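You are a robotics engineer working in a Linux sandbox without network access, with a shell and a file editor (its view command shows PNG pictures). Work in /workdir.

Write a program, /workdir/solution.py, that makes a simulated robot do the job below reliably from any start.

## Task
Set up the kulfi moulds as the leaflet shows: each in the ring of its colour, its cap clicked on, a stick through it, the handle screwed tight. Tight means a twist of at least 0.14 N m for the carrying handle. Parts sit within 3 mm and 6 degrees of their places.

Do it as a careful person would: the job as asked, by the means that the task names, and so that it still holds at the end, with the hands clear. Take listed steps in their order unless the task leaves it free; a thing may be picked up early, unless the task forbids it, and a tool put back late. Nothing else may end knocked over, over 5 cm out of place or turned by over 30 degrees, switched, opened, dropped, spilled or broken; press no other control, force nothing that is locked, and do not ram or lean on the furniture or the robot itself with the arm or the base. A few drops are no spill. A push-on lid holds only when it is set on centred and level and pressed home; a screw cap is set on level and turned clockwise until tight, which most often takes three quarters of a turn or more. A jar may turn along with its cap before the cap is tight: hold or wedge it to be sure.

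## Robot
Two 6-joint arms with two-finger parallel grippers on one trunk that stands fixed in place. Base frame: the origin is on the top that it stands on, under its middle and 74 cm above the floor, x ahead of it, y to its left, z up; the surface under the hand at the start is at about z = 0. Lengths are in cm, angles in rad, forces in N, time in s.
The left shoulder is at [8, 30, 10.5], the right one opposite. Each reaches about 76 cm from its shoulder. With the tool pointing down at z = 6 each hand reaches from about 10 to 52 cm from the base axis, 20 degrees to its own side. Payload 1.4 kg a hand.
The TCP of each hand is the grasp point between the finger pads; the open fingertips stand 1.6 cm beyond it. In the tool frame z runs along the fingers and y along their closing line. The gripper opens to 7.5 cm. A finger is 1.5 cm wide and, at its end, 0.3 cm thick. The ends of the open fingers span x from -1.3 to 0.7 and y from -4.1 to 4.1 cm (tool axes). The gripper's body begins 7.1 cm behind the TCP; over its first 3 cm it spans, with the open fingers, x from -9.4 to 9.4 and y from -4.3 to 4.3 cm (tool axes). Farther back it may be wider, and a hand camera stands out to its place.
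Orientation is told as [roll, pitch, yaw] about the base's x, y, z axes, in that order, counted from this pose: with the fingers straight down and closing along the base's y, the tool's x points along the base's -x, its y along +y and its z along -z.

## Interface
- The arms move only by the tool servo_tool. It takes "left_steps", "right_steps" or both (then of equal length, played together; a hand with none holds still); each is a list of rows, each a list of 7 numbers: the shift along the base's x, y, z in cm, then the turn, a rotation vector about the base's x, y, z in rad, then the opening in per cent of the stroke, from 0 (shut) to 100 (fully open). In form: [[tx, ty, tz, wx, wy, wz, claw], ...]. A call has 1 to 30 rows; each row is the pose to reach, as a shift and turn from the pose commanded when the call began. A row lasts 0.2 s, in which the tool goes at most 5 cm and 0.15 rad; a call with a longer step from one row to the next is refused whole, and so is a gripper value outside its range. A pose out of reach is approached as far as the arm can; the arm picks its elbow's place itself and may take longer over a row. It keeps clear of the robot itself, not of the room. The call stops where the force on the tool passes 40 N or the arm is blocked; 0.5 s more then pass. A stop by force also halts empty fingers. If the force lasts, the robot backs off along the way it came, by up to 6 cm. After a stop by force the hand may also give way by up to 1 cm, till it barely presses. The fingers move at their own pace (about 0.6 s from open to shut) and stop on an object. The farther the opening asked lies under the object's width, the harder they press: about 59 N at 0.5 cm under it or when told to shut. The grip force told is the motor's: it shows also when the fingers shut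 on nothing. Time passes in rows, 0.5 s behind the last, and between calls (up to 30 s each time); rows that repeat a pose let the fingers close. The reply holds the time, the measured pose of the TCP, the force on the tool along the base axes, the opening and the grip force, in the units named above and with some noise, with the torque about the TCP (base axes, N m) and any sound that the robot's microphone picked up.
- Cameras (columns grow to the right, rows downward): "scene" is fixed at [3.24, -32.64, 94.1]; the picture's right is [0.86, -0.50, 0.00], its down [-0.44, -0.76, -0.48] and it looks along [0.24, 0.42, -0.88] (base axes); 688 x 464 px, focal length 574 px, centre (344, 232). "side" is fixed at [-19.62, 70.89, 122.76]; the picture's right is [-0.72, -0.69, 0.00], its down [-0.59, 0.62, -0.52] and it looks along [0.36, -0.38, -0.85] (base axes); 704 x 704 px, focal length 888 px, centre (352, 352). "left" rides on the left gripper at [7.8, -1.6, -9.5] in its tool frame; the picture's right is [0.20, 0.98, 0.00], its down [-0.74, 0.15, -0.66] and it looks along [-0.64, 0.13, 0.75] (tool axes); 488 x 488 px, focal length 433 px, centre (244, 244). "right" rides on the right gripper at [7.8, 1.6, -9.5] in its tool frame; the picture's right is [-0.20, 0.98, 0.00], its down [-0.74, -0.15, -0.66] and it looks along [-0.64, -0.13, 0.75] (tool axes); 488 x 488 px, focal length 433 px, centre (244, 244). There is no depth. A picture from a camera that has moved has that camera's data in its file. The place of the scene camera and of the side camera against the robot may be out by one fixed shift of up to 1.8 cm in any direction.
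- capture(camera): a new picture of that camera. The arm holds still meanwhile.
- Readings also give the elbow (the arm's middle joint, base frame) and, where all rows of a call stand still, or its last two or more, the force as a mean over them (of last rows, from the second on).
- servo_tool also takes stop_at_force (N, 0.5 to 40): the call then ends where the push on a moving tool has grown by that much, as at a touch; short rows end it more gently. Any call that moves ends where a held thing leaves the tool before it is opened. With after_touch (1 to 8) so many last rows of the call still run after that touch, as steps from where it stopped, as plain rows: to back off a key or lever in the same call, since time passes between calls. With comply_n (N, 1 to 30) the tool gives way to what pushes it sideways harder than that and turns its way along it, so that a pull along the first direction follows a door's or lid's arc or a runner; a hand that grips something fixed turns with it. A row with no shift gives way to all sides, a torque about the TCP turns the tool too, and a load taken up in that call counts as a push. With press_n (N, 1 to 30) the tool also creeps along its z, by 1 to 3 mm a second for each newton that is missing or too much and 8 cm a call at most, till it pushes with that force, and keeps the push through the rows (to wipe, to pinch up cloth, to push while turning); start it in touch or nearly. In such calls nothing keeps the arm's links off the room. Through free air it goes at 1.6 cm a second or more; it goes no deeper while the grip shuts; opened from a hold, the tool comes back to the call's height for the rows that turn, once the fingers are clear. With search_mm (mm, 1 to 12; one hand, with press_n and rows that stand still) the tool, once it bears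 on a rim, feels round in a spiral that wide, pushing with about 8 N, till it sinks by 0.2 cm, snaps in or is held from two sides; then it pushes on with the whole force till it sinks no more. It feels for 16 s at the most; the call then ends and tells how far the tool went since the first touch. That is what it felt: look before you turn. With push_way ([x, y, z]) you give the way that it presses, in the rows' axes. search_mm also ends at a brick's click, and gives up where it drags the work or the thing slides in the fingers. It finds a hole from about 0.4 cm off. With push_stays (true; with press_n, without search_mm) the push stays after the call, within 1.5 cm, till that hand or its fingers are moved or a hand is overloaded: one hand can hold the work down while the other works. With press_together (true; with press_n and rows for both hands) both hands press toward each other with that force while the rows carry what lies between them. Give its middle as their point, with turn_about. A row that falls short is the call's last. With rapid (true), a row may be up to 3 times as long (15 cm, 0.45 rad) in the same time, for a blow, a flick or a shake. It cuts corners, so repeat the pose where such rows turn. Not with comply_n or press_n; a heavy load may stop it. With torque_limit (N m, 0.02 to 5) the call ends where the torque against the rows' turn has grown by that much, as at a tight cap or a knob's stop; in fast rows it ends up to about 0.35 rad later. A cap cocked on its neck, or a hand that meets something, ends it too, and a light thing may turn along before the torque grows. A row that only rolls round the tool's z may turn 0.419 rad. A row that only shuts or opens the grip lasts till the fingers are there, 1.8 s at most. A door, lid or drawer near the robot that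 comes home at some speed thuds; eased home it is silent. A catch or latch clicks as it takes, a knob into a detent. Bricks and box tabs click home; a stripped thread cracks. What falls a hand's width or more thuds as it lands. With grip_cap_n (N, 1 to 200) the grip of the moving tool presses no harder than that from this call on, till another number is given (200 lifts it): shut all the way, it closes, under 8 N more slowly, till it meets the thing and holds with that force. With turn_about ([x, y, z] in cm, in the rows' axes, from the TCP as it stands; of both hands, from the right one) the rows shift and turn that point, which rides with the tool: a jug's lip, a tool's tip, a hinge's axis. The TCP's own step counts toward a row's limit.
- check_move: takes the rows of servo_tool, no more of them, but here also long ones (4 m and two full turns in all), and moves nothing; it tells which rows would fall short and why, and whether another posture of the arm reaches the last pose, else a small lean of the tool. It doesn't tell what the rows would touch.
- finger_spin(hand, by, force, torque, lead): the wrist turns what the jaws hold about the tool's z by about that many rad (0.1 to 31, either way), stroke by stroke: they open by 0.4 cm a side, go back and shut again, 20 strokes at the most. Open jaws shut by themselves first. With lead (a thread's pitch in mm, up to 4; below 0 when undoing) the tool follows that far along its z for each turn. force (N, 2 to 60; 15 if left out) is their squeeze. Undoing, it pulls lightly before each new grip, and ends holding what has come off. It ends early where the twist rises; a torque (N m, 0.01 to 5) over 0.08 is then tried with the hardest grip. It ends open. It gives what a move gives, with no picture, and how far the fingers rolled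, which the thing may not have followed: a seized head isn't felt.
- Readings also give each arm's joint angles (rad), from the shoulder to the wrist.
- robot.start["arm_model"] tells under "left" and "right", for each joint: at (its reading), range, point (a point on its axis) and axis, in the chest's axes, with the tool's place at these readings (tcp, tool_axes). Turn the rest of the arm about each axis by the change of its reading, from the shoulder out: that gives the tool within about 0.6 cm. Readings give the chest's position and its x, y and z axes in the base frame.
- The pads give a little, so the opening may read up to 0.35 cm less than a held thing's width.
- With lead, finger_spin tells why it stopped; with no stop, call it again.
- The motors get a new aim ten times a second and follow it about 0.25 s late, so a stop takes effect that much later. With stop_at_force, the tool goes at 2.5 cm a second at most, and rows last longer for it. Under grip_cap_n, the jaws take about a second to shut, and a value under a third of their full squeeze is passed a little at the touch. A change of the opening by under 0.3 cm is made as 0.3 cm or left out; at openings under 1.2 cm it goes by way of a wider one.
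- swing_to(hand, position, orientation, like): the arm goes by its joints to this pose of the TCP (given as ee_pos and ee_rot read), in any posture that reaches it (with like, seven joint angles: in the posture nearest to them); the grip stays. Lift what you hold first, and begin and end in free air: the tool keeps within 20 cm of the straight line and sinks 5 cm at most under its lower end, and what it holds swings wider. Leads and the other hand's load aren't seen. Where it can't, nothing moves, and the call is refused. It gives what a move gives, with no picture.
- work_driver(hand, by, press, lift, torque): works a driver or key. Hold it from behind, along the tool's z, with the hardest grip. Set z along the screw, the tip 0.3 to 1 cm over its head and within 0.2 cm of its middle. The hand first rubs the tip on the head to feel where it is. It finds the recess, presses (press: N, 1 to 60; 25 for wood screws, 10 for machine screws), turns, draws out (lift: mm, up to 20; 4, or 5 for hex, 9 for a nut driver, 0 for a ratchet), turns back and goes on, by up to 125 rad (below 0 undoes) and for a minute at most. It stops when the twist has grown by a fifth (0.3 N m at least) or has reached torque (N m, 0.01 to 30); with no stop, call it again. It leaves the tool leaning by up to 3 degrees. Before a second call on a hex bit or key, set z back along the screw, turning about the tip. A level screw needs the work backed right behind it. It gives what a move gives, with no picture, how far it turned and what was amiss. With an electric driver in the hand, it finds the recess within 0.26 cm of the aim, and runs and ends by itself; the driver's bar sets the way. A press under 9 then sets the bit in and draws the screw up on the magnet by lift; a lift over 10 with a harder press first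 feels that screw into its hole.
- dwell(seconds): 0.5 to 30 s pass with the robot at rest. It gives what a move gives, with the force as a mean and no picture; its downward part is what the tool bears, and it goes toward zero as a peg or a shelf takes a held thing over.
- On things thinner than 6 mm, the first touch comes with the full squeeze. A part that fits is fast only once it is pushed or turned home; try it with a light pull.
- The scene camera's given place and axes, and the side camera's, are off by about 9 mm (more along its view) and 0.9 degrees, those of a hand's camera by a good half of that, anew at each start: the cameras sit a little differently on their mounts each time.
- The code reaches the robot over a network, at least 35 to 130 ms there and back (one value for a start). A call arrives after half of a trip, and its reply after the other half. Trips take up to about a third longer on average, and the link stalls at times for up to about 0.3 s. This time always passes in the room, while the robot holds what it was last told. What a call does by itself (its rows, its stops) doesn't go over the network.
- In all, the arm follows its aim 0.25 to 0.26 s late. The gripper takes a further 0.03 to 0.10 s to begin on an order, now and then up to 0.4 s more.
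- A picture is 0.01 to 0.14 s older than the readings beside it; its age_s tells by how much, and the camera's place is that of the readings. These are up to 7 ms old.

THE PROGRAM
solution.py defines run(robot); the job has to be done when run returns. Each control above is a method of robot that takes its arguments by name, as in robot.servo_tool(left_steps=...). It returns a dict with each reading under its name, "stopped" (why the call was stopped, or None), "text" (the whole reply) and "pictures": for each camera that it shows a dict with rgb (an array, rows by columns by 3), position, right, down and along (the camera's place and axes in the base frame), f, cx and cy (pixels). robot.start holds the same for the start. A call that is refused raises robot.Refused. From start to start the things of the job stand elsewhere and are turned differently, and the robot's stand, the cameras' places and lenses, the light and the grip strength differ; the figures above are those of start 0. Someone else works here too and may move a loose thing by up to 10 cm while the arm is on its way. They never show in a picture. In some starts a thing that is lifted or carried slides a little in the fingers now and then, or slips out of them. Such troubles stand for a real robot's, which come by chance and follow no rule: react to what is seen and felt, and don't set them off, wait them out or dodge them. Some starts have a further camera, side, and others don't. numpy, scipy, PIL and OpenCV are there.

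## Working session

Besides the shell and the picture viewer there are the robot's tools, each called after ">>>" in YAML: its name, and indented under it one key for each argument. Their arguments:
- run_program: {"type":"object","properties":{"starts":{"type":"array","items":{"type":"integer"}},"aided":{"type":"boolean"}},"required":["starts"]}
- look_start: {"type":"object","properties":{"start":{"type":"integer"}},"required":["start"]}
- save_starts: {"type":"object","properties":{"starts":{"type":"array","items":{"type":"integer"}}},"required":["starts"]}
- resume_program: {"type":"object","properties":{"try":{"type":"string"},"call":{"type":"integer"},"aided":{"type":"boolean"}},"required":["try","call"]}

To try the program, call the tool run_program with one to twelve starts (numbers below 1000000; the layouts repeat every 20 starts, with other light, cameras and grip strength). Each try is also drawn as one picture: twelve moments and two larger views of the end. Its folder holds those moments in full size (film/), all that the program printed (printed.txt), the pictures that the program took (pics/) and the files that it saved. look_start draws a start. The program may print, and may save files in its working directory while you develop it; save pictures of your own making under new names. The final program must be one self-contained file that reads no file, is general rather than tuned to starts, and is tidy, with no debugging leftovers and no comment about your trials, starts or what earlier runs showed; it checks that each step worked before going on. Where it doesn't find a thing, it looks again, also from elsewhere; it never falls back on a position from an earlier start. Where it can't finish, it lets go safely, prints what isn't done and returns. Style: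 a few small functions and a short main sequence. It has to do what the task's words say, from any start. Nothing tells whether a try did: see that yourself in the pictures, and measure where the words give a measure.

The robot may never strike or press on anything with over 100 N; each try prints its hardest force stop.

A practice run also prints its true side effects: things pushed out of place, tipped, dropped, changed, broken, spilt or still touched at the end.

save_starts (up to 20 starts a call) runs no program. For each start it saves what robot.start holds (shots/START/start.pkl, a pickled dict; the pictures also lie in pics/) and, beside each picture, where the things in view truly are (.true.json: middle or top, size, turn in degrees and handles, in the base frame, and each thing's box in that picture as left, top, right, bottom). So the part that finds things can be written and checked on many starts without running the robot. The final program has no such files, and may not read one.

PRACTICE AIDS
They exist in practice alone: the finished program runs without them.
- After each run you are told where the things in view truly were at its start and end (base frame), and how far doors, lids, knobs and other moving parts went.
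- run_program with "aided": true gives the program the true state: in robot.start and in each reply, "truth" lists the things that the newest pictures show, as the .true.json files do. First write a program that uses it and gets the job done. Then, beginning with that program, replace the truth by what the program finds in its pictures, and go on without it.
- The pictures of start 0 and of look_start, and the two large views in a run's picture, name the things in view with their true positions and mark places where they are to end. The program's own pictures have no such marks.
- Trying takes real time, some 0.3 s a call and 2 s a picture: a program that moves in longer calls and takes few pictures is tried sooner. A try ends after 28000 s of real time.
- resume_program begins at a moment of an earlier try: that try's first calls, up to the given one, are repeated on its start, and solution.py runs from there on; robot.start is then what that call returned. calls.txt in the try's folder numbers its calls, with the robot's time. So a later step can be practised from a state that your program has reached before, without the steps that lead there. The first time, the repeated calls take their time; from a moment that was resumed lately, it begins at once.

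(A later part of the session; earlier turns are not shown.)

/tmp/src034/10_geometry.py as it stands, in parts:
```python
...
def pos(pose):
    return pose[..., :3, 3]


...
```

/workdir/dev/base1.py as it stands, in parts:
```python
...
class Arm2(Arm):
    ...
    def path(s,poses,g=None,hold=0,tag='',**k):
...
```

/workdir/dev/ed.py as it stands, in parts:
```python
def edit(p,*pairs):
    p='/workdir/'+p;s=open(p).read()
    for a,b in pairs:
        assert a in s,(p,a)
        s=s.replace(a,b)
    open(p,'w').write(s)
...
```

```bash
cd /workdir && cat src/85_job.py | head -300
```

```text
# ---------------------------------------------------------------- handling parts

PITCH = 0.125 / (2 * np.pi)     # how far the handle's thread advances for each rad
TIGHT = 0.2                     # the twist (N m) at which it counts as tight
PATIENCE = 3000                 # the time (s) after which a mishap ends the job
SLIPS = turn(1, np.arange(-45, 46, 9) * DEG)     # how a part may turn between the pads


class Job(Watcher):
    """Takes the parts home. missed: the parts that the last search didn't turn up. setbacks: the failed goes, by hand, kind of part and ring."""

    def __init__(self, robot):
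        super().__init__(robot)
        self.missed, self.setbacks = [], Counter()

    def guesses(self, view, part):
        """Where a part is taken to be, then where else a view has it, then how else it may rest about there."""
        yield part.pose
        if part.shown is STICK_IN_HOLDER:
            yield from part.pose @ IN_HOLE
        elif not part.done:
            fit = self.scene.search(part, Overhead([view], part.middle - 16, part.middle + 16))
            yield from [fit.pose] if fit and fit.merit > 0.35 else []
            yield from self.scene.resting(part.shape, part.pose)
            yield from shift(circle(1.4, 0, 6)[0]) @ part.pose if part.shape is HANDLE else []

    def spot(self, hand, part, slack):
        """Notes exactly where a part is, looking round it if it has been moved."""
        view = self.scene.bare(self.look(hand), part) if part.shown is STICK else self.look(hand)
        best, found = 0.48, None
        for guess in self.guesses(view, part):
            clear = next(self.scene.unhidden([view], apply(guess, part.shown.core)[1], *self.scene.stack(part)))
            loose = 0.015 if guess[2, 2] > 0.998 else 0.06
            fit = look_closely(part.shown, part.shade, guess, [clear], np.array([slack, slack, 0.6 * slack, loose, loose, 0.1]))
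            merit = fit.support - 0.8 * max(0.3 - fit.filled, 0) - 0.08 * (guess is not part.pose)
            if merit > best and fit.seen > 20:
                best, found = merit, fit.pose
            if best > 0.64:
                break
        if found is not None:
            hole = 3.5 * UP
            part.pose = shift(pos(found @ shift(hole)) - hole) if part.shown is STICK_IN_HOLDER else found
        elif not part.done:
            part.pose = None
            raise Failed(f"the {part} isn't where it was")

    def take(self, move, lift):
        hand, part, leeway = move.hand, move.part, move.leeway + 0.35
        hand.opening = part.opening
        for _ in range(4):
            self.travel(hand, hand.inverse(shift(part.approach(move.tool)) @ move.tool))
            self.spot(hand, part, 0.7)
            move = Move(self, [hand], part, move.goal, leeway, under_way=True)
            if move.cost == np.inf:
                raise Failed(f"the {part} can't be taken as planned")
            if np.linalg.norm(difference(shift(part.approach(move.tool)) @ move.tool, hand.pose) * [1, 1, 1, 6, 6, 6]) < 2:
                break
        grip = inv(part.pose) @ move.tool
        hand.line(shift(0.55 * part.approach(move.tool)) @ move.tool, 1.0)
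        self.spot(hand, part, 0.3)
        tool = part.pose @ grip
        if np.linalg.norm(difference(tool, move.tool) * [1, 1, 1, 9, 9, 9]) > 1.7:
            raise Failed(f"the {part} has moved")
        hand.line(tool, 0.6)
        hand.settle(tool, within=0.15, height=0.2)
        if np.linalg.norm(pos(tool) - pos(hand.pose)) > 0.8:
            hand.line(shift(part.approach(tool)) @ tool, 1.0)
            raise Failed(f"something is in the way of taking the {part}")
        hand.grip(0, part.force)
        hand.part, hand.held = part, clamped(inv(hand.pose) @ part.pose)
        hand.check_grip()
        hand.line(shift(lift * UP) @ hand.pose, 1.0)
        if part.shape is STICK and (hand.force[2] < -5.5 or np.linalg.norm(hand.torque) > 0.25):
            hand.line(tool, 0.5)
            self.let_go(hand)
            raise Failed("the stick is caught")

    def hover(self, hand, goal, depth):
        """The tool pose at which the held part best waits over its goal."""
        tools, costs = rate_puts(self.room(hand, hand.part), hand.part, inv(hand.held)[None], goal, depth, 1)
        if costs.min() == np.inf:
            raise Failed(f"the {hand.part} can't be put there as it is held")
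        costs += np.tanh(4 * np.linalg.norm(tools[..., :3, 1] - hand.pose[:3, 1], axis=-1))
        return shift((depth + HOVER) * UP) @ tools[0, costs.argmin()]

    def sight_load(self, hand, *views):
        """Notes how the part sits in the hand, by some views of it. Tells whether they show it."""
        part, views = hand.part, [copy.copy(view) for view in views]
        for view in views:
            view.pose = inv(hand.pose) @ view.pose
        shape, slack = part.top if part.done else part.shape, np.array([0.8, 0.12, 0.5, 0.012, 0.12, 0.012])
        if part.thin:
            slack = slack * ([0.3, 1, 0.3, 1, 0.3, 1] if len(views) == 1 else [1.4, 6 if shape is HANDLE else 1, 1.5, 1, 1, 1])
        fit = look_closely(shape, part.shade, hand.held, views, slack)
        if fit.support < (0.55 if shape is HANDLE else 0.66) and len(views) > part.thin and not part.done:
            slipped = [look_closely(shape, part.shade, held, views, slack * [1.2, 1, 2, 1, 1, 1]) for held in SLIPS @ hand.held]
            best = max(slipped, key=lambda fit: fit.support * (1 + fit.filled))
            fit = best if best.support * (1 + best.filled) > 1.1 * fit.support * (1 + fit.filled) else fit
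        if fit.support > 0.45:
            hand.held = fit.pose
        return fit.support > 0.45

    def sight_seat(self, view, part, slack, note=True):
        """The part's seat as a view has it, going by the whole stand and then by the part under it; None if the view doesn't show it."""
        scene, view, under = self.scene, self.without_loads(view), self.scene.under(part)
        stand = scene.fit_stand(view, scene.stand, np.array([slack, slack, 0.6 * slack, 0.015, 0.015, slack / 12]))
        error, seat, support = stand.pose @ inv(scene.stand), scene.seat(part), stand.support
        if under:
            view.pose = inv(error) @ view.pose
            clear = next(scene.unhidden([view], apply(under.pose, under.top.core)[1], part, *scene.stack(under)))
            fit = look_closely(under.top, under.shade, under.pose, [clear], np.array([0.4, 0.4, 0.01, 0.01, 0.01, 0.01]))
            if fit.support > 0.55 and fit.seen > 55 and fit.filled > 0.5:
                seat, support = fit.pose @ shift(-under.rest * UP), support + fit.support - 0.55
        if support < 0.45 or stand.seen < 40:
            return None
        if note:
            if under:
                under.pose = seat @ shift(under.rest * UP)
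            scene.move_stand(stand.pose)
        return error @ seat

    def find_seat(self, hand):
        """Carries the held part to where its seat is in sight, and finds the stand anew if it has been moved."""
        part, scene = hand.part, self.scene
        for _ in range(3):
            hover = self.hover(hand, scene.home(part.ring, part.seat), part.entry - part.seat)
            self.travel(hand, self.vantage(hand, hover, pos(scene.home(part.ring, part.entry))))
            hand.check_grip()
            view = self.look(hand)
            self.sight_load(hand, view)
            seat = self.sight_seat(view, part, 0.7)
            if seat is not None:
                return seat
            self.stand_views()
        raise Failed(f"the place for the {part} can't be made out")

    def side_view(self, hand, seat):
        """The other hand's view of the held part, set right by the seat in it."""
        part, view = hand.part, self.look(self.other(hand))
        there = self.sight_seat(view, part, 0.7, False)
        if there is None:
            raise Failed(f"the place for the {part} is out of sight")
        view.pose = shift(pos((seat - there) @ shift(part.entry * UP))) @ view.pose
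        return next(self.scene.unhidden([view], pos(hand.pose @ hand.held) + UP, *self.scene.stack(part)))

    def sight_handle(self, hand, seat):
        """Notes how the handle sits in the hand, which hides it from its own camera, by two views from the other. Tells whether they show it."""
        point, first = pos(seat) + Handle.entry * UP, self.side_view(hand, seat)
        self.watch(hand, point, unit(pos(first.pose) - point), [0.65, 0, 0])     # from behind, it is white on the white leaflet
        return self.sight_load(hand, first, self.side_view(hand, seat))

    def measure(self, hand, seat, slack):
        """Looks at the held part and its seat together. Returns the seat's frame."""
        hand.check_grip()
        part = hand.part
        if part is self.scene.handle:
            self.sight_handle(hand, seat)
            return seat
        view = self.look(hand)
        if not part.thin:
            self.sight_load(hand, view)
        here = self.sight_seat(view, part, slack)
        seat = seat if here is None else here
        if part.thin:
            self.sight_load(hand, view, self.side_view(hand, seat))
        return seat

    def line_up(self, hand, seat):
        """Holds the part just over its seat. Returns the seat's frame as seen from there."""
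        part = hand.part
        for n in range(5):
            trial = part.thin and n == 0
            tool = hand.over(seat, part.gap + 1.2 * trial)
            if np.linalg.norm(rotvec(np.array([tool, hand.holding(seat, 0)]) @ inv(hand.pose)), axis=1).min() > 12 * DEG:
                raise Failed(f"the {part} has turned in the fingers")
            hand.settle(tool, pos(hand.held), within=0.05)
            seat = self.measure(hand, seat, 0.25 if n else 0.45)
            height = hand.foot(seat)[2] - part.entry
            miss = difference(hand.pose @ hand.held, hand.over(seat, height) @ hand.held)
            ev("miss", miss[:2], round(height, 2), miss[3:5] / DEG)
            if np.hypot(*miss[:2]) < part.play and np.linalg.norm(miss[3:]) < 2.5 * DEG and not trial:
                break
        return seat

    def lower(self, hand, aim, depth):
        """Lowers the held part by depth into the seat that it is over. A thin one goes no further once it strays, as it would drag its seat along."""
        part, foot = hand.part, pos(hand.held)
        hand.dip(hand.over(aim, 0.45), foot)
        hand.trim(hand.over(aim, hand.foot(aim)[2] - part.entry), foot, 0.05)
        ev("ready", hand.foot(aim), hand.force)
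        for within in (0.3, 0.45):
            if part.thin and np.hypot(*hand.foot(aim)[:2]) > within:
                return
            hand.dip(hand.over(aim, -0.6), foot)
        ev("dipped", hand.foot(aim), hand.force)
        if depth > 0.6 and (not part.thin or np.hypot(*hand.foot(aim)[:2]) < 0.45 and hand.foot(aim)[2] < part.entry - 0.15):
            hand.line(hand.holding(aim, part.entry - depth), 0.25)

    def enter(self, hand, seat, depth):
        """Lines the held part up and lowers it by depth into its seat, anew if it meets the rim. Returns the seat's frame.

        A stretched arm tends to land a part beyond its aim, so it aims short; after a miss it aims a wide part the other way.
        """
        part = hand.part
        amends = np.clip(0.15 - 0.5 * hand.q[1], -0.12, 0) * unit(pos(seat - hand.base) * [1, 1, 0])
        for _ in range(part.tries):
            seat = self.line_up(hand, seat)
            self.lower(hand, shift(amends) @ seat, depth)
            ev("enter", hand.foot(seat), hand.force)
            if hand.foot(seat)[2] < part.entry - max(depth / 2, depth - 0.55):
                return seat
            if not part.thin:
                amends = (amends - 0.8 * pos(hand.pose @ hand.held - seat) * [1, 1, 0]).clip(-0.18, 0.18)
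            hand.dip(hand.over(seat, part.gap), pos(hand.held))
        raise Failed(f"the {part} doesn't go in")

    def let_go(self, hand):
        part = hand.part
        ways = shift(np.outer([0.4, 0.55, 0.7, 0.85, 1], placed(part, hand.pose @ hand.held).approach(hand.pose)))
        hand.relax()
        hand.grip(min(hand.width + 1.4, FULL_OPENING))
        hand.part = None
        with suppress(Failed):
            hand.line(ways[np.sum(hand.inverse(ways[1:] @ hand.pose)[:, 2] > LOWER[2])] @ hand.pose, 1.0)

    def set_down(self, hand, goal, depth=1.0):
        """Puts the held part on the table."""
        part = hand.part
        self.travel(hand, hand.inverse(self.hover(hand, goal, depth)))
        hand.check_grip()
        self.sight_load(hand, self.look(hand))
        hand.settle(shift(depth * UP) @ hand.holding(goal, 0), pos(hand.held), within=0.15)
        hand.line(shift(-0.15 * UP) @ hand.holding(goal, 0), 0.25)
        part.pose = self.scene.resting(part.shape, goal)[0]
        self.let_go(hand)

    def seat_mould(self, hand, seat):
        seat = self.enter(hand, seat, 1.2)
        hand.line(hand.holding(seat, 2.0), 0.6)
        hand.settle(hand.holding(seat, 1.6), pos(hand.held))
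        hand.line(hand.holding(seat, Mould.seat), 0.25)

    def seat_cap(self, hand, seat):
        """Presses the cap ever harder until it clicks, and takes a fresh grip if it doesn't."""
        hand.snapped = False
        seat = self.enter(hand, seat, 0.6)
        tool = hand.holding(seat, Cap.seat + 0.1)
        for _ in range(3):
            with suppress(Failed):
                for _ in range(7):
                    if not hand.snapped:
                        hand.press(5, pos(hand.held))
                        ev("press", hand.foot(seat), hand.force)
            if hand.snapped:
                return
            hand.relax()
            hand.grip(hand.width + 1.2)
            hand.settle(tool, within=0.15)
            hand.grip(0, Cap.force)
            hand.check_grip()
        raise Failed(f"the {hand.part} doesn't click")

    def seat_stick(self, hand, seat):
        seat = self.enter(hand, seat, 1.9)
        hand.line(hand.holding(seat, Stick.seat), 0.5)
        ev("stick", hand.foot(seat), hand.force)
        if hand.foot(seat)[2] > Stick.seat + 1:
            raise Failed("the stick is stuck")

    def seat_handle(self, hand, seat):
        hand.part.tight = False
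        self.enter(hand, seat, 0.6)
        for _ in range(2):
            hand.press(3, pos(hand.held))
        ev("handle", hand.foot(seat), hand.force)
        sunk = hand.foot(seat)[2] < Handle.seat + 0.3
        if not (sunk and self.sight_handle(hand, seat) and np.hypot(*hand.foot(seat)[:2]) < 0.9):
            raise Failed("the handle doesn't go onto its stud")
        ev("handle seen", hand.foot(seat), (inv(seat) @ hand.pose @ hand.held)[:3, 2])

    def stroke(self, hand):
        """The tool poses of the widest clockwise turn that the hand can give the handle as it holds it."""
        axis = pos(hand.pose @ hand.held @ shift(KNOB.core[1]))
        tools = shift(axis) @ headings(5, 65)[::-1] @ shift(-axis) @ hand.pose
        q, here = hand.inverse(tools), len(tools) // 2
        able = (joint_room(q) > 0.1) & (q[:, 2] > 0.65) & (self.room(hand, hand.part).gaps(q, 4.5).min(-1) > 0.6)
        return tools[here - np.cumprod(able[here - 1::-1]).sum():here + 1 + np.cumprod(able[here + 1:]).sum()]

    def screw(self, hand):
        """Turns the handle stroke by stroke, until a fresh grip meets the tightening torque at once.

        The joints' friction may end a stroke too, so the limit rises while strokes end early with little twist.
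        """
        self.park(self.other(hand))
        tools, turned, limit = self.stroke(hand), 0, TIGHT
        travel = np.clip(pos(hand.pose @ hand.held)[2] - Handle.rest, 0.2, 0.5)
        while turned < 7 * 360 * DEG and len(tools) > 4:
            path, before = hand.inverse(shift(-min(PITCH * turned, travel) * UP) @ tools), hand.pose
```

```bash
cd /workdir && cat src/85_job.py | tail -n +301; cat src/90_main.py
```

```text
            stopped = hand.follow(path[abs(path - hand.q).sum(1).argmin():], torque_limit=limit)
            angle = -difference(hand.pose, before)[5]
            stuck = stopped and angle < 25 * DEG
            ev("turn", round((turned + angle) / DEG), stopped, hand.torque)
            if stuck and turned and (-hand.torque[2] > TIGHT or limit > 2 * TIGHT):
                return self.wrench(hand)
            turned, limit = turned + max(angle, 20 * DEG), limit + 0.07 if stuck else TIGHT
            hand.relax()
            hand.grip(4.4)
            hand.follow(path[abs(path - hand.q).sum(1).argmin()::-1])
            hand.settle(hand.forward(path[0]), within=0.15)
            hand.grip(0, Handle.force)
            hand.check_grip()
        raise Failed("the handle doesn't get tight")

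    def wrench(self, hand):
        """Gives the snug handle a last, slow and firm twist."""
        axis = pos(hand.pose @ hand.held @ shift(KNOB.core[1]))
        hand.part.tight = True
        hand.follow(hand.inverse(shift(axis) @ turn(2, -np.arange(1, 9) * 2 * DEG) @ shift(-axis) @ hand.pose), torque_limit=0.35)
        ev("wrench", hand.torque)

    def lift_clear(self, hand):
        """Draws the held part up out of its seat."""
        hand.check_grip()
        hand.line(shift(max(hand.part.entry + HOVER - pos(hand.pose @ hand.held)[2], 0) * UP) @ hand.pose, 0.6)

    def mend_seat(self, hand):
        """After a miss, looks at the mould and has the other hand set it upright if it leans. A stick may go to another ring instead."""
        def trouble(ring):
            stick = placed(part, part.pose, ring)
            puts = rate_puts(self.room(hand, part), part, inv(hand.held)[None], scene.home(ring, part.seat), part.entry - part.seat, 1)[1]
            return min(puts.min(), 99) + awkwardness(self, hand, stick) + 100 * (scene.lean(scene.under(stick)) > 0.45)

        part, scene, under = hand.part, self.scene, self.scene.under(hand.part)
        self.sight_home(under, self.stand_views())
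        move = Move(self, [self.other(hand)], under, leeway=0.3) if scene.lean(under) > 0.3 else None
        if move and move.cost < 25:
            self.attempt(move)
        if part.thin:
            part.ring = min(scene.free_rings, key=trouble)
        if scene.lean(scene.under(part)) > 0.6:
            raise Failed(f"the mould for the {part} leans")

    def bring_home(self, hand):
        """Puts the held part into its seat, in a few goes."""
        part, scene = hand.part, self.scene
        for left in reversed(range(3 + isinstance(part, Stick))):
            try:
                seat = self.find_seat(hand)
                self.travel(hand, hand.inverse(self.hover(hand, shift(pos(seat) + part.seat * UP), part.entry - part.seat)))
                if part.thin:
                    self.watch(hand, pos(seat) + (part.entry + 0.5) * UP, np.cross(UP, hand.pose[:3, 1]), 0.7 * UP)
                return {Mould: self.seat_mould, Cap: self.seat_cap, Stick: self.seat_stick, Handle: self.seat_handle}[type(part)](hand, seat)
            except Failed:
                hand.check_grip()
                self.setbacks[hand, type(part), part.ring] += 1
                if not left:
                    raise
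            self.lift_clear(hand)
            if scene.under(part):
                self.mend_seat(hand)

    def carry_out(self, move):
        """Takes a part to its goal, or mends it if it is home already."""
        hand, part = move.hand, move.part
        if move.goal is not None:
            self.take(move, part.lift)
            return self.set_down(hand, move.goal)
        if not part.done:
            self.take(move, part.lift)
            self.bring_home(hand)
            self.scene.note_home(part)
        elif part.tight:
            self.straighten(move)
        else:
            self.take(move, 0)
        if not part.tight:
            self.screw(hand)
        self.let_go(hand)

    def put_aside(self, hand):
        """Puts the held part back where it was or on a free place; tilted, if it can't be put down square as it is held."""
        part, scene = hand.part, self.scene
        self.lift_clear(hand)
        goals, room = [] if part.shown is STICK_IN_HOLDER else [(-2, part.pose)], self.room(hand, part)
        for spot in staging_places(self, part, 5):
            goals += [(0, goal) for goal in (scene.lying_at(spot, part.shape) if part.thin else [spot])]
            for tool in hand_pose(0, np.array([-35, -15, 10]) * DEG):
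                balls = carried(tool, np.vstack([hand.load, hand_balls(hand.side, hand.width)]))
                tilted = shift([*-placed(part, tool @ hand.held).middle[:2], 0.2 - (balls[:, 2] - balls[:, 3]).min()]) @ tool @ hand.held
                goals += [(15 + 20 * abs(tilted[2, 2] - (not part.thin)), goal) for goal in spot @ headings(60) @ tilted]
        costs = [cost + rate_puts(room, part, inv(hand.held)[None], goal, 1, 0.5)[1].min() for cost, goal in goals]
        self.set_down(hand, goals[np.argmin(costs)][1])

    def recover(self):
        """Puts down what a hand still holds, or lets go of it if it is home or there is no other way."""
        for hand in sorted(self.hands, key=lambda hand: hand.part is None or not hand.part.done):
            part = hand.part
            if part is not None and not part.done:
                with suppress(Failed):
                    self.put_aside(hand)
            if hand.part is not None:
                part.pose = part.pose if part.done else None
                with suppress(Failed):
                    self.let_go(hand)

    def stand_views(self):
        """Finds the stand exactly. Returns views of it from above, each set right by the stand in it."""
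        scene = self.scene
        for _ in range(3):
            views = []
            for view in self.scan(apply(scene.stand, RING_PLACES + 9 * UP), np.full(len(RING_PLACES), 2.2), 4):
                fit = self.spot_stand(view, pos(scene.stand) - 22, pos(scene.stand) + 22)
                if fit and fit.seen > 300:
                    scene.move_stand(fit.pose)
                    view.pose = inv(fit.pose) @ view.pose
                    views.append(view)
            for view in views:
                view.pose = scene.stand @ view.pose
            if len(views) > 1:
                return views
            self.locate_stand()
        raise Failed("the stand can't be looked over")

    def sight_home(self, part, views):
        """Notes how a part stands in its place. Tells whether some views show it there."""
        scene, rest = self.scene, shift(part.rest * UP)
        seat = scene.seat(part) if part.thin else scene.home(part.ring, 0)
        clear = list(scene.unhidden(views, apply(seat @ rest, part.top.core)[1], *scene.stack(part)))
        fit = look_closely(part.top, part.shade, seat @ rest, clear, np.array([0.8, 0.8, 0.3, 0.03, 0.03, 0.01]))
        if fit.support < 0.66 and not part.thin:
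            tipped = [look_closely(part.top, part.shade, guess, clear, np.array([0.3, 0.3, 0.15, 0.03, 0.03, 0.01])) for guess in seat @ IN_RING @ rest]
            fit = max([fit] + tipped, key=lambda other: other.support * (1 + other.filled) * (1.1 if other is fit else 1))
        ev("inspect", part, round(fit.support, 2), round(fit.filled, 2), pos((fit.pose - seat @ rest) @ shift(part.shape.length * UP)))
        seen = fit.support > 0.45 and fit.filled > 0.3
        if seen and not part.thin:
            part.pose = shift((part.rest - pos(fit.pose)[2]) * UP) @ fit.pose
        return seen

    def inspect(self, parts):
        """Looks whether parts are home. Those that turn up elsewhere count as not done; returns those that lean or are loose."""
        views = self.stand_views()
        missing = [part for part in parts if not self.sight_home(part, views)]
        for part in missing:
            part.done, part.pose = False, None
        try:
            self.find(missing, [], (0.58, 0.52, 0.48))
        finally:
            for part in missing:
                if part.pose is None:
                    self.scene.note_home(part)
        return [part for part in parts if part.done and (not part.tight or not part.thin and self.scene.lean(part) > 0.3)]

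    def mending_move(self):
        """A move that sets upright a mould which is known to lean, or None."""
        tops = [cap if cap.done else mould for mould, cap in zip(self.scene.moulds, self.scene.caps) if mould.done]
        moves = (next_move(self, [part]) for part in tops if self.scene.lean(part) > 0.45 and len(part.failed_tools) < 2)
        return next(filter(None, moves), None)

    def straighten(self, move):
        """Lifts a leaning mould a little, by itself or by its cap, and sets it down upright."""
        hand, part, scene = move.hand, move.part, self.scene
        self.take(move, 0.4)
        view = self.look(hand)
        self.sight_load(hand, view)
        fit = scene.fit_stand(view, scene.stand, np.array([0.5, 0.5, 0.3, 0.015, 0.015, 0.04]))
        seat = (fit.pose @ inv(scene.stand) if fit.support > 0.5 else np.eye(4)) @ scene.home(part.ring, 0)
        hand.settle(hand.holding(seat, part.rest + 0.4), pos(hand.held), within=0.05)
        hand.line(hand.holding(seat, part.rest - 0.05), 0.2)
        for straightened in reversed(scene.stack(part)):
            scene.note_home(straightened)

    def next_move(self, parts):
        """Plans for the parts that are not home yet. Those that are lost are looked for, and left till last if they don't turn up."""
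        if any(isinstance(part, Stick) and part.pose is None and part not in self.missed for part in parts):
            self.find_holder()
        lost = [part for part in parts if part.pose is None]
        self.find(lost if len(lost) == len(parts) else [part for part in lost if part not in self.missed], [], (0.58, 0.52, 0.45, 0.37))
        self.missed, found = ([part for part in parts if (part.pose is None) is missing] for missing in (True, False))
        if not found:
            self.check_homes(parts)
            raise Failed(f"the {parts[0]} doesn't lie about")
        if isinstance(parts[0], Stick):
            self.share_rings(found)
        move = next_move(self, found)
        if move is None:
            for part in found:
                part.pose = None
            raise Failed(f"no way to take the {found[0]} home")
        return move

    def share_rings(self, sticks):
        """Gives each stick the free ring that suits it best, and a lying one the handier end for its foot."""
        for stick in sticks:
            poses = [stick.pose] + [stick.pose @ shift(STICK.length * UP) @ turn(0, np.pi)] * int(stick.lying)
            ways = [placed(stick, pose, ring) for pose in poses for ring in self.scene.free_rings]
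            best = min(ways, key=lambda way: Move(self, self.hands, way, leeway=0.3).cost)
            stick.pose, stick.ring = best.pose, best.ring

    def check_homes(self, parts):
        """Notes which of some lost parts are in their places after all."""
        views = self.stand_views()
        for part in parts:
            for part.ring in self.scene.free_rings if isinstance(part, Stick) else [part.ring]:
                self.scene.note_home(part)
                if self.sight_home(part, views):
                    break
                part.done, part.pose = False, None

    def attempt(self, move):
        """Carries out a move; if it fails, that grip is less liked from then on."""
        try:
            self.carry_out(move)
        except Failed:
            move.part.failed_tools += (move.tool,)
            raise
        move.part.failed_tools = ()

    def install(self, parts):
        """Takes parts home one by one, looks them over and mends them, going on after a mishap."""
        rounds, mishaps = 0, 0
        for _ in range(4 * len(parts) + 12):
            try:
                checkpoint(self)
                left = [part for part in parts if not part.done]
                if left:
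                    self.attempt(self.mending_move() or self.next_move(left))
                    continue
                faulty, rounds = self.inspect([cap for cap in self.scene.caps if cap.done and cap not in parts] + parts), rounds + 1
                if all(part.done for part in parts) and (not faulty or rounds > 4):
                    return
                for move in filter(None, (next_move(self, [part]) for part in faulty)):
                    self.attempt(move)
            except Exception as mishap:
                print("Mishap:", mishap)
                self.recover()
                mishaps += 1
                if mishaps > 9 or max(hand.reply["time_s"] for hand in self.hands) > PATIENCE:
                    break
        if not all(part.done for part in parts):
            raise Failed(f"not every {type(parts[0]).__name__.lower()} could be put in its place")

    def lay_out(self, parts):
        """Moves the parts that can't be taken home from where they lie."""
        for part in parts:
            try:
                checkpoint(self)
                move = self.next_move([part])
                if move.goal is not None:
                    self.attempt(move)
            except Failed:
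                self.recover()

    def finish(self):
        """Lets go, gets the hands clear and tells what isn't done."""
        self.recover()
        for hand in self.hands * 2:
            with suppress(Failed):
                self.park(hand)
        left = [str(part) for part in self.scene.parts if not (part.done and part.tight)]
        print("Not done: " + ", ".join(left) if left else "The kulfi set is put together.")


# ---------------------------------------------------------------- the job

def run(robot):
    job = Job(robot)
    scene = job.scene
    try:
        job.get_ready()
        job.lay_out([cap for cap in scene.caps if hemmed_in(job, cap)])
        job.install(scene.moulds)
        job.lay_out([scene.handle])
        job.install(scene.caps)
        job.install(scene.sticks)
        job.install([scene.handle])
    except Failed as failure:
        print("Stopped:", failure)
    finally:
        job.finish()
```

```bash
cd /workdir && cat src/80_look.py
```

```text
# ---------------------------------------------------------------- looking round

# Until the table has been looked at, the arms keep above all that may stand on it and in front of where the leaflet may lean.
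UNSEEN = [Solid(shift([30, 0, 0]), (200, 200, 15)), Solid(shift([38, 0, 0]) @ turn(1, LEAFLET_LEAN) @ shift([30, 0, 0]), (30, 200, 200))]
RANDOM = np.random.default_rng(0)
POSTURES = RANDOM.uniform([-1.9, -1.1, 0.5, -0.3, -1.3, -1.9], [1.9, 1.2, 2.6, 1.45, 1.3, 1.9], (10, 1400, 6))
PARKINGS = np.array([[1.4, 0.05, 0.95, 1.4, 0, 0], [1.4, -0.4, 1.3, 1.4, 0, 0]])     # of the left arm: wide, and drawn in
ELBOW_ROOM = 76     # how far the arms may go to the left of the stand
CLOSE_UPS = np.array([turn(2, heading * DEG) @ turn(1, (90 + dip) * DEG) @ turn(2, (90 + spin) * DEG) @ shift([0, 0.2 * distance, -distance])
                      for heading, dip, spin, distance in grid(np.arange(0, 360, 12), [5, 15, 25, 35, 45, 55], [-60, -40, -20, 0, 20, 40, 60], [22, 26, 31, 37, 44])])


class Hand(Arm):
    """An arm with its camera, the postures that it looks from, and what it holds (held is that part's pose in the tool frame)."""

    def __init__(self, robot, side):
        super().__init__(robot, side)
        self.camera, self.part, self.held = HandCamera(self), None, None
        self.parking, self.lookouts = PARKINGS[0] * [1 if side == "left" else -1, 1, 1, 1, 1, 1], None

    @property
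    def load(self):
        return NO_BALLS if self.part is None else carried(self.held, self.part.balls)

    def check_grip(self):
        low, high = self.part.widths
        if not low < self.width < high:
            raise Failed(f"the {self.side} hand hasn't got the {self.part}")

    def foot(self, frame):
        """Where in a frame the foot of the held part is."""
        return pos(inv(frame) @ self.pose @ self.held)

    def holding(self, frame, height):
        """The tool pose, turned no more than need be, that has the held part at a height on a frame's axis."""
        now = inv(frame) @ self.pose @ self.held
        return frame @ shift(height * UP) @ inv(standing(pos(now), now[:3, 2])) @ now @ inv(self.held)

    def over(self, seat, height):
        """The tool pose that has the held part by height over its entry, on the arc along which the shoulder lowers it in."""
        return self.arc(self.holding(seat, self.part.entry - 0.25), pos(self.held), height + 0.25)

    def sight(self, points):
        """How well each point is seen from each lookout, from 0 to 1, and the way from it to the camera."""
        cameras, points = np.float32(self.forward(self.lookouts) @ self.camera.mount), np.float32(points)
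        local = apply(inv(cameras), points)
        across, down = np.moveaxis(local[..., :2] / np.maximum(local[..., 2:], 1), -1, 0)
        open_view = (abs(across) < 0.5) & (down > -0.5) & ((down < -0.14) | ((abs(across) < 0.23) & (down < 0.45)))
        return open_view * ((72 - np.linalg.norm(local, axis=-1)) / 27).clip(0, 1), pos(cameras)[:, None] - points

    def sight_from_above(self, points):
        sight, ways = self.sight(points)
        return sight * ((unit(ways)[..., 2] - 0.4) / 0.4).clip(0, 1), ways[:, 0]


class Watcher:
    """The two hands and the fixed cameras, and the scene as they have seen it."""

    def __init__(self, robot):
        self.robot, self.scene = robot, Scene()
        self.hands = [Hand(robot, "left"), Hand(robot, "right")]
        self.corrections = {name: np.eye(4) for name in ("scene", "side") if name in robot.start["pictures"]}
        self.bound(58)

    def bound(self, y):
        """Keeps the arms to the right of y, where there may be a wall, and picks their postures for parking and looking to suit."""
        self.wall = Solid(shift([30, y + 10, 0]), (200, 10, 200))
        self.hands[0].parking = PARKINGS[int(y < 72)]
        for hand in self.hands:
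            hand.lookouts = np.vstack([q[self.room(hand).gaps(q, FULL_OPENING).min(-1) > 3.5] for q in POSTURES])

    def other(self, hand):
        return self.hands[hand is self.hands[0]]

    def room(self, hand, *but, now=False):
        """What a hand has to keep clear of, now or once the other is parked."""
        known, other = UNSEEN + POLE if self.scene.spots is None else self.scene.solids(*but), self.other(hand)
        return Room(hand, known + [self.wall] + arm_solids(other, other.q if now else other.parking))

    def move(self, hand, q, within=0.01, margins=(2.5, 1.3)):
        """Takes a hand through free air to joint angles q, by the widest of the margins that leaves a way."""
        if abs(hand.q - q).max() > within:
            room = self.room(hand, hand.part, now=True)
            for stops in filter(None, (room.route(q, hand.load, hand.lookouts, margin) for margin in margins)):
                return hand.swing(stops)
            raise Failed("no clear way for the arm")

    def park(self, hand):
        self.move(hand, hand.parking, 0.15)

    def travel(self, hand, q):
        self.park(self.other(hand))
        self.move(hand, q)

    def look(self, hand, picture=None):
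        picture = picture or self.robot.capture(camera=hand.side)["pictures"][hand.side]
        view = hand.camera.view(picture, hand.width)
        other = self.other(hand)
        robot = POLE + arm_solids(hand, view.q)[:3] + arm_solids(other, other.q)[:-1]
        return view.without([solid.corners for solid in robot]).without([apply(other.pose, finger) for finger in hand_solids(other.width)], 8)

    def look_from(self, hand, q):
        self.travel(hand, q)
        return self.without_loads(self.look(hand))

    def without_loads(self, view):
        return view.without([solid.corners for hand in self.hands if hand.part for solid in hand.part.shape.solids(hand.pose @ hand.held)])

    def vantage(self, hand, tool, point):
        """The joint angles nearest to a tool pose at which the camera has a point well in sight, and not behind a held cap."""
        steps = grid([0, 2, 4, 6, 9, 12], [0, 2, 4, 6], [0, 10, 20, 30, 40])
        ahead = unit((tool @ hand.camera.mount)[:3, 2] * [1, 1, 0])
        tools = shift(steps[:, 1:2] * UP - steps[:, :1] * ahead) @ tool @ turn(1, steps[:, 2] * DEG)
        q, (across, down, along) = hand.inverse(tools), apply(inv(tools @ hand.camera.mount), point[None])[:, 0].T
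        gaps = self.room(hand, hand.part).gaps(q, hand.width, hand.load).min(-1)
        costs = steps @ [1, 1, 0.25] + 200 * (-0.42 - down / along).clip(0) + 200 * (abs(across) / along - 0.35).clip(0)
        costs += 80 * (down / along + 0.26).clip(0) * isinstance(hand.part, Cap)
        return q[np.where((joint_room(q) > 0.05) & (gaps >= min(gaps[0], 1.5)), costs, 1e3 + costs[0] + steps.sum(1)).argmin()]

    def watch(self, hand, point, *across):
        """Brings the other hand to where its camera has a clear, near view of a point by this one's fingers, square to some directions."""
        other, cameras = self.other(hand), shift(point) @ CLOSE_UPS
        other.opening = FULL_OPENING
        q = np.vstack([other.inverse(cameras @ inv(other.camera.mount)), other.lookouts[other.sight(point[None] - 3 * UP)[0][:, 0] * other.sight(point[None] + 5 * UP)[0][:, 0] > 0.9]])
        ways = pos(other.forward(q) @ other.camera.mount) - point
        askew = (unit(ways) @ np.transpose(across))**2
        costs = (4 * askew + 12 * askew**4).sum(1) + np.linalg.norm(ways, axis=1) / 15 + 0.15 * abs(q - other.q).sum(1) + 0.3 * (q[:, 4:]**2).sum(1)
        costs[len(cameras):] += 1.5
        best = np.argsort(np.where(joint_room(q) > 0.05, costs, np.inf))[:1000]
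        gaps = self.room(other, now=True).gaps(q[best], FULL_OPENING).min(-1)
        rays = point + unit(ways[best])[:, None] * np.arange(3, 16, 0.5)[:, None]
        hidden = 1 - np.min([solid.gap(rays).min(1) for solid in self.scene.things(hand.part)], 0).clip(0, 1.2)
        able = (joint_room(q[best]) > 0.05) & (gaps > 1.5)
        for k in best[able][np.argsort((costs[best] + 3 * hidden + 1.5 * (3.2 - gaps).clip(0))[able])[:20:3]]:
            with suppress(Failed):
                return self.move(other, q[k], margins=[2.5])
        raise Failed(f"the {other.side} hand can't get a view of the {hand.part}")

    def fixed_views(self):
        """Views from the fixed cameras, with the hands out of the way."""
        self.travel(self.hands[0], self.hands[0].parking)
        robot, views = POLE + [solid for hand in self.hands for solid in arm_solids(hand, hand.q)], {}
        for name, correction in self.corrections.items():
            picture = self.robot.capture(camera=name)["pictures"][name]
            views[name] = View(picture, correction @ camera_pose(picture)).without([solid.corners for solid in robot])
            views[name].grey = table_grey(views[name])
        return views

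    def scan(self, points, need, most):
        """Yields views of some points, up to so many a hand, each time from the lookout that shows most of what is still needed."""
        sights = {hand: hand.sight_from_above(points) for hand in self.hands}
        suited = np.argmax([np.sort(sight, 0)[-8:].sum(0) + 0.01 * sight.sum(0) for sight, _ in sights.values()], 0)
        for hand in sorted(self.hands, key=lambda hand: abs(hand.q - hand.parking).max() < 0.15):
            sight, eyes = sights[hand]
            own, fresh = need * (suited == self.hands.index(hand)), RANDOM.uniform(0.7, 1, len(eyes))
            enough = 0.015 * (need**2).sum()
            for _ in range(most):
                gains = (np.minimum(sight, own) * own).sum(1) * fresh
                if gains.max() <= enough:
                    break
                best = (gains / (6 + abs(hand.lookouts - hand.q).sum(1))).argmax()
                view = self.look_from(hand, hand.lookouts[best])
                own = (own - sight[best] * sample(view.free, view.pixels(points)).clip(0.3)).clip(0)
                fresh *= (np.linalg.norm(eyes - eyes[best], axis=1) / 12).clip(0, 1)
                yield view

    def spot_stand(self, view, low=(0, -50), high=(60, 50)):
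        """The stand's fit in a view, or None."""
        guess, score = Overhead([view], low, high).stand(self.scene.tops)
        fit = self.scene.fit_stand(view, guess) if score > 1.3 else None
        return fit if fit and fit.support > 0.65 - 0.035 * sum(mould.done for mould in self.scene.moulds) and fit.seen > 120 else None

    def spot_stand_askew(self, view):
        """The stand's fit in a view from an uncalibrated hand, which is turned toward the stand's known place if need be."""
        low, high = pos(self.scene.stand) - 22, pos(self.scene.stand) + 22
        for _ in range(3):
            fit = self.spot_stand(view, low, high)
            if fit:
                return fit
            ways = (unit(pos(stand - view.pose) + 5 * UP) for stand in (Overhead([view], low, high).stand(self.scene.tops)[0], self.scene.stand))
            view.pose = nudged(view.pose, [0, 0, 0, *np.cross(*ways)])
        return None

    def locate_stand(self):
        """Finds the stand roughly, with a fixed camera or else with the hands'."""
        points = grid(np.arange(20, 48, 4.0), np.arange(-36, 37, 4.0), [5])
        for views in (self.fixed_views().values(), self.scan(points, np.full(len(points), 2.0), 8)):
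            for fit in filter(None, map(self.spot_stand, views)):
                return self.scene.move_stand(fit.pose)
        raise Failed("the stand is nowhere to be seen")

    def sight_stand(self, hand):
        """Looks at the stand in postures that differ as much as they can."""
        sight, variety, sightings = hand.sight_from_above(apply(self.scene.stand, 1.3 * RING_PLACES + 5 * UP))[0].mean(1), 2.5, []
        for _ in range(10):
            q = hand.lookouts[(sight**1.5 * variety * RANDOM.uniform(0.8, 1, len(sight))).argmax()]
            variety = np.minimum(variety, np.linalg.norm((hand.lookouts - q) * [1, 1, 1, 1.5, 1.5, 1], axis=1))
            view = self.look_from(hand, q)
            sightings.append((view, self.spot_stand_askew(view)))
            if sum(fit is not None for _, fit in sightings) == 6:
                break
        return [(view, fit) for view, fit in sightings if fit]

    def calibrate(self, hand, anchored):
        """Calibrates a hand on the stand, which keeps its known place if anchored and not moved. Returns the views taken."""
        for _ in range(3):
            sightings = self.sight_stand(hand)
            if len(sightings) >= 4:
                stand, misfits = hand.camera.calibrate(sightings, level(sightings[-1][1].pose), 6)
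                if anchored and np.linalg.norm(difference(stand, self.scene.stand) * [1, 1, 1, 0, 0, 30]) < 1.5:
                    stand, misfits = hand.camera.calibrate(sightings, self.scene.stand, 0.05)
                if np.sort(misfits)[-2] < 10 and misfits[-1] < 25:
                    self.scene.move_stand(stand)
                    return [self.look(hand, view.picture) for view, _ in sightings]
            self.locate_stand()
        raise Failed(f"the {hand.side} hand's camera can't be calibrated")

    def get_ready(self):
        """Raises the hands, calibrates all cameras on the stand and maps the table."""
        for hand in self.hands:
            frame = shift(pos(hand.pose)) @ turn(2, hand.q[0])
            hand.line(frame @ shift([-1, 0, 11]) @ turn(1, -27 * DEG) @ inv(frame) @ hand.pose, 2.5)
        self.locate_stand()
        self.bound(pos(self.scene.stand)[1] + ELBOW_ROOM)
        first, second = sorted(self.hands, key=lambda hand: np.linalg.norm(pos(hand.base) - pos(self.scene.stand)))
        views = self.calibrate(first, False) + self.calibrate(second, True)
        views += self.scan(*self.unseen(views), 8)
        for name, view in self.fixed_views().items():
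            fit = self.spot_stand(view)
            if fit:
                self.corrections[name] = self.scene.stand @ inv(fit.pose)
                view.pose = self.corrections[name] @ view.pose
                views.append(view)
        self.scene.map_fixtures(self.overhead(views))
        self.find(self.scene.moulds + self.scene.caps + [self.scene.handle], views)

    def overhead(self, views):
        y = pos(self.scene.stand)[1]
        return Overhead(views, (-4, y - 58), (68, y + 58))

    def unseen(self, views):
        """Points of the table where parts may lie, and how many more good looks each needs."""
        overhead = self.overhead(views)
        points = overhead.places[::6, ::6] + 3 * UP
        looks = overhead.map("table", 3)[::6, ::6, 1] if views else 0 * points[..., 0]
        robot = POLE + [solid for hand in self.hands for solid in arm_solids(hand, hand.q)[:2]]
        open_ground = np.min([solid.gap(points - 2.8 * UP) for solid in robot + self.scene.things(*self.scene.parts)], 0) > 1
        wanted = open_ground & (abs(points[..., 0] - 28) < 27) & (abs(points[..., 1] - pos(self.scene.stand)[1] - 3) < 46)
        return points[wanted], (1.5 - looks[wanted]).clip(0)

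    def find_holder(self):
        middle = pos(self.scene.holder[0].pose) * [1, 1, 0] if self.scene.holder else pos(self.scene.stand) - [0, 26, 0]
        points = middle + grid([-6, 0, 6], [-9, 0, 9], [8])
        self.scene.map_holder(self.overhead(list(self.scan(points, np.full(len(points), 3.0), 5))))

    def find(self, parts, views, merits=(0.58, 0.52, 0.46, 0.42)):
        """Finds parts in some views, and takes more views for those that are missing or doubtful, asking less of each round."""
        for round_, least in enumerate(merits):
            overhead, doubts = self.overhead(views), []
            for part in sorted(parts, key=lambda part: part.shade == "white"):
                fit = self.scene.search(part, overhead, (2 + round_) * (4 if part.shade == "white" else 2)) if views else None
                part.pose = fit.pose if fit and fit.merit > least else None
                doubts += [apply(fit.pose, part.shape.core)[1]] if fit and 0.25 < fit.merit <= least else []
            parts = [part for part in parts if part.pose is None]
            if not parts:
                return
            points, need = self.unseen(views)
            if len(doubts) < len(parts):
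                views = views + list(self.scan(points, need + 0.3, 5))
            if doubts:
                views = views + list(self.scan(np.array(doubts), np.full(len(doubts), 1.8), 4))
```

View /workdir/v/m.png

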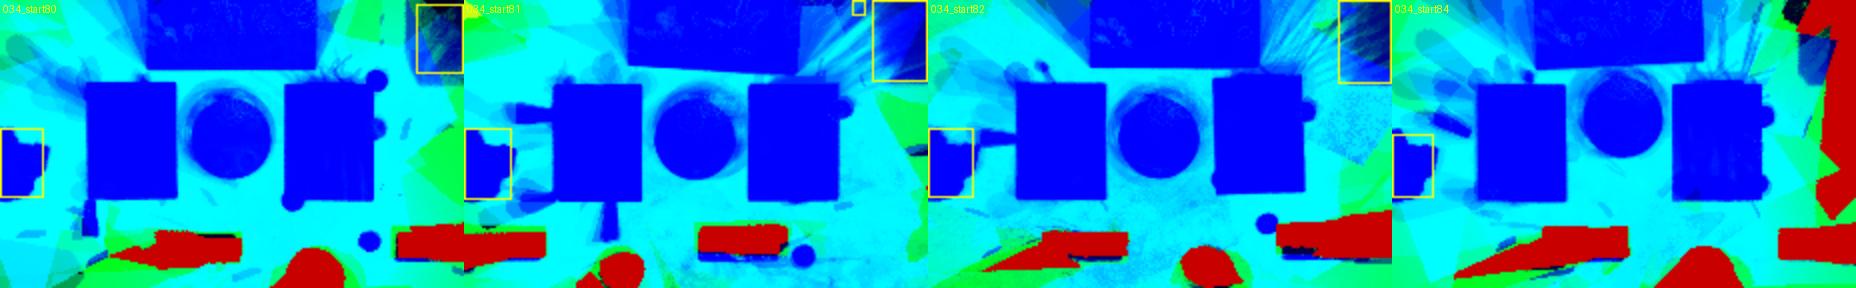

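```bash
cd /workdir && python3 - <<'E'
import sys;sys.path.insert(0,'dev')
from ed import *
edit('src/80_look.py',("(abs(points[..., 0] - 28) < 27) & (abs(points[..., 1] - pos(self.scene.stand)[1] - 3) < 46)","(abs(points[..., 0] - 28) < 27) & (abs(points[..., 1] - pos(self.scene.stand)[1]) < 50)"))
E
cat /tmp/tb.txt; cat dev/dry.py
```

```text
import sys;A=sys.argv[1:];sys.argv=['x']
exec(open('/workdir/dev/off.py').read())
import types,traceback
LOG=[];ROWS=[0];TURN=[0];JOB=[None];RNG=np.random.default_rng(1);HITS=Counter()
def follow(s,path,rest=1,**o):
    path=np.clip(path,LOWER+.02-[0,0,.1,0,0,0],UPPER-.02);job=JOB[0];before=s.pose
    ROWS[0]+=len(path)+rest+3.5
    oth=job.other(s);g=Room(s,arm_solids(oth,oth.q)).true_gaps(path,max(s.width,1),NO_BALLS)
    if g[:,3:7].min()<3.7: HITS['other']+=1;LOG.append(f'near other {g[:,3:7].min():.1f}')
    if g[:,1].min()<-1: HITS['body']+=1;LOG.append(f'barred {g[:,1].min()/3:.1f} '+'/'.join(f.name for f in traceback.extract_stack()[-4:-1]))
    s.q=s.aim=path[-1]
    if 'torque_limit' in o:
        TURN[0]-=difference(s.pose,before)[5];s.torque=np.zeros(3)
        if TURN[0]>1450*DEG:
            s.torque=np.array([0,0,-.3]);s.q=s.aim=path[0];return True
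    return False
Arm.follow=follow
def grip(s,opening,force=None):
    ROWS[0]+=8;s.opening=opening;s.width=opening if opening else {Mould:4.2,Cap:5,Stick:.5,Handle:3}[type(JOB[0].cur)]
Arm.grip=grip
def press(s,*a,**k): s.snapped=True;ROWS[0]+=8
Arm.press=press;Arm.relax=lambda s:None
Job.look=lambda s,h,p=None:types.SimpleNamespace(pose=h.pose@h.camera.mount)
def spot(s,h,p,slack): s.cur=p
Job.spot=spot
def sight_load(s,h,*v):
    if not getattr(h,'slipped',1):
        h.slipped=1;c=pos(inv(h.held))*UP;h.held=turn(1,RNG.normal()*SLIP*DEG*(.3 if h.part.thin or isinstance(h.part,Cap) else 1))@h.held
    return True
Job.sight_load=sight_load
_take=Job.take
def take(s,m,l): _take(s,m,l);m.hand.slipped=0
Job.take=take
Job.sight_seat=lambda s,v,p,sl,note=True:s.scene.seat(p)
Job.side_view=lambda s,h,seat:s.look(s.other(h))
Job.stand_views=lambda s:[s.travel(h,h.lookouts[np.argmax(h.sight_from_above(pos(s.scene.stand)[None]+9*UP)[0][:,0]*RNG.uniform(.5,1,len(h.lookouts)))]) for h in s.hands]
Job.sight_home=lambda s,p,v:0.0
Job.find_holder=lambda s:None
TRUE={}
def find(s,parts,*a):
    for p in parts: p.pose=TRUE.get(p)
Job.find=find
_sd=Job.set_down
def sd(s,h,*a): p=h.part;_sd(s,h,*a);TRUE[p]=p.pose
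Job.set_down=sd
Job.seat_handle=lambda s,h,seat:(s.enter(h,seat,.6),s.sight_handle(h,seat))
_fi=Failed.__init__
def _fail(s,*a): LOG.append('F:'+str(a[0])+('<'+'/'.join(f.name for f in traceback.extract_stack()[-5:-2])+'>' if 'no way to' not in a[0] else ''));_fi(s,*a)
Failed.__init__=_fail
_nm=next_move
def next_move(job,parts):
    m=_nm(job,parts)
    if m: MOVES.append(m)
    if m and (m.cost>9 or VERB): LOG.append(f"{m.part}/{m.hand.side[0]}{m.cost:.0f}{'>' if m.goal is not None else ''}")
    return m
def print_(*a): 
    if not str(a[0]).startswith('The k'): LOG.append(' '.join(map(str,a)))
def shake(job,seed):
    rng=np.random.default_rng(seed);sc=job.scene
    T=shift([rng.uniform(-2.5,2.5),rng.uniform(-7,7),0])
    def mv(L): return [Solid(T@x.pose,x.half,x.radius,x.least) for x in L]
    sc.stand=T@sc.stand@turn(2,rng.uniform(0,6.28))
    for n in('boards','leaflet','holder','clutter'): setattr(sc,n,mv(getattr(sc,n)))
    sc.spots=sc.spots+pos(T)
    for p in sc.parts: p.pose=T@p.pose
    p=(sc.moulds+sc.caps+[sc.handle])[rng.integers(13)]
    for _ in range(50):
        a=rng.uniform(0,6.28);d=rng.uniform(4,10)*np.array([np.cos(a),np.sin(a),0]);pose=sc.resting(p.shape,shift(d)@p.pose)[0];pts=apply(pose,p.shape.core)
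        if min(x.gap(pts).min() for x in POLE+MOUNTS+sc.clutter+sc.things(p))>3.2: p.pose=pose;break
def dry(run,seed):
    job=JOB[0]=offline(run,0);sc=job.scene;LOG.clear();MOVES.clear();ROWS[0]=TURN[0]=0;HITS.clear();t0=time.time()
    if any(p.pose is None for p in sc.parts): return print(run,'incomplete')
    if run=='031_start52': sc.moulds[3].pose=shift([27.5,40.7,0.9])
    if seed: shake(job,seed)
    TRUE.update({p:p.pose for p in sc.parts})
    for h in job.hands:
        h.force=h.torque=np.zeros(3);h.reply={'time_s':0};h.snapped=False;h.q=h.aim=h.parking
    for h in job.hands: h.lookouts=h.lookouts[job.room(h).gaps(h.lookouts,7.5).min(-1)>1]
    P=globals()['print'] if 'print' in globals() else None;globals()['print']=print_
    try: assemble(job)
    except Failed as e: LOG.append('STOP')
    except Exception: LOG.append(traceback.format_exc())
    job.finish();del globals()['print']
    out=[]
    for x in LOG:
        if x.startswith('Mishap') and out and out[-1].endswith(x[8:]): out[-1]+='!';continue
        if not out or out[-1]!=x: out.append(x)
    print(run,seed,pos(sc.stand)[:2].round(),'OK' if all(p.done and p.tight for p in sc.parts) else 'FAIL',len(MOVES),'mv',round(ROWS[0]*.2),'s cpu',round(time.time()-t0),dict(HITS),'; '.join(out)[:WIDTH],flush=True)
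def assemble(job):
    sc=job.scene
    job.lay_out([cap for cap in sc.caps if hemmed_in(job,cap)]);job.install(sc.moulds);job.lay_out([sc.handle])
    for parts in(sc.caps,sc.sticks,[sc.handle]): job.install(parts)
MOVES=[];SLIP=5;VERB=os.environ.get('VERB');WIDTH=int(os.environ.get('W',420))
for a in A:
    run,_,seed=a.partition(':');dry(run,int(seed or 0))
```

```bash
cd /workdir && sed -i 's/^Job.sight_home=lambda s,p,v:0.0/Job.sight_home=lambda s,p,v:True/' dev/dry.py && export OMP_NUM_THREADS=1 OPENBLAS_NUM_THREADS=1 && timeout 100 python3 dev/dry.py 034_start80 034_start85 034_start93; cat /tmp/tb.txt; pgrep -af t_b
```

```text
034_start80 0 [33. 21.] OK 22 mv 1131 s cpu 51 {'other': 3} near other 3.6; near other 3.5; blue cap/l9
034_start98 74 orange cap [13.83 10.52  0.88] [-0.27  0.19  0.94] from [13.86 10.24  0.89] [np.float64(0.44), np.float64(0.87)] 0.6
034_start98 100 orange cap [14.06 10.67  0.83] [-0.28  0.18  0.94] from [13.85 10.26  0.9 ] [np.float64(0.36), np.float64(0.73)] 0.7
034_start98 121 orange cap [13.73 10.27  0.8 ] [-0.27  0.18  0.95] from [13.8  10.39  0.9 ] [np.float64(0.49), np.float64(0.81)] 0.6
034_start93 82 orange cap [13.79  6.45  0.96] [-0.22  0.23  0.95] from [14.    6.26  0.9 ] [np.float64(0.44), np.float64(0.84)] 0.6
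034_start93 101 orange cap [14.21  6.7   0.82] [-0.22  0.22  0.95] from [13.88  6.22  0.9 ] [np.float64(0.32), np.float64(0.78)] 0.6
034_start97 64 handle [30.08 34.1   1.71] [0.32 0.94 0.06] from [30.39 35.04  1.84] [np.float64(0.5), np.float64(0.69), np.float64(0.52), np.float64(0.4), np.float64(0.32), np.float64(0.43), np.float64(0.29), np.float64(0.34), np.float64(0.69), np.float64(0.33)] 3.3
034_start97 65 handle [30.12 34.16  1.68] [0.32 0.94 0.07] from [30.22 34.6   1.28] [np.float64(0.69)] 0.4
034_start97 180 the handle isn't where it was [np.float64(0.3), np.float64(0.3), np.float64(0.26), np.float64(0.35), np.float64(0.14), np.float64(0.13), np.float64(0.22), np.float64(0.4), np.float64(0.46)] 3.4
034_start81 102 white stick [ 40.69 -38.71   1.06] [0. 0. 1.] from [ 40.77 -38.6    1.06] [np.float64(0.26), np.float64(0.78)] 0.1
034_start81 139 the orange stick isn't where it was [np.float64(0.35), np.float64(0.28), np.float64(0.28), np.float64(0.36), np.float64(0.36), np.float64(0.35), np.float64(0.34)] 1.3
034_start81 206 pink stick [ 39.02 -35.08   0.71] [0. 0. 1.] from [ 38.8  -35.38   0.65] [np.float64(0.33), np.float64(0.32), np.float64(0.29), np.float64(0.79)] 0.2
gaps -0.8 [-0.4  7. ] [False, False]
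034_start87 [180, 182, 184, 185] True 1.8584797194097993 [35.52 11.16  8.7 ] [0.21 0.21 0.96] 1.9
  others [(np.True_, np.float64(0.23)), (np.True_, np.float64(0.37)), (np.True_, np.float64(0.32)), (np.True_, np.float64(1.86)), (np.True_, np.float64(0.07)), (np.True_, np.float64(0.11))]
034_start85 [137, 138, 139, 140] True 1.5827496401497758 [33.81  4.77  8.7 ] [0.2  0.15 0.97] 2.1
  others [(np.True_, np.float64(0.11)), (np.True_, np.float64(0.12)), (np.True_, np.float64(0.1)), (np.True_, np.float64(0.12)), (np.True_, np.float64(1.58)), (np.True_, np.float64(0.06))]
034_start85 [191, 192, 193, 194, 195] True 1.8274285120170213 [34.32  3.69  8.7 ] [ 0.31 -0.1   0.94] 2.2
  others [(np.True_, np.float64(0.5)), (np.True_, np.float64(0.48)), (np.True_, np.float64(0.49)), (np.True_, np.float64(0.42)), (np.True_, np.float64(1.83)), (np.True_, np.float64(0.24))]
46 [kworker/R-blkcg_punt_bio]
```

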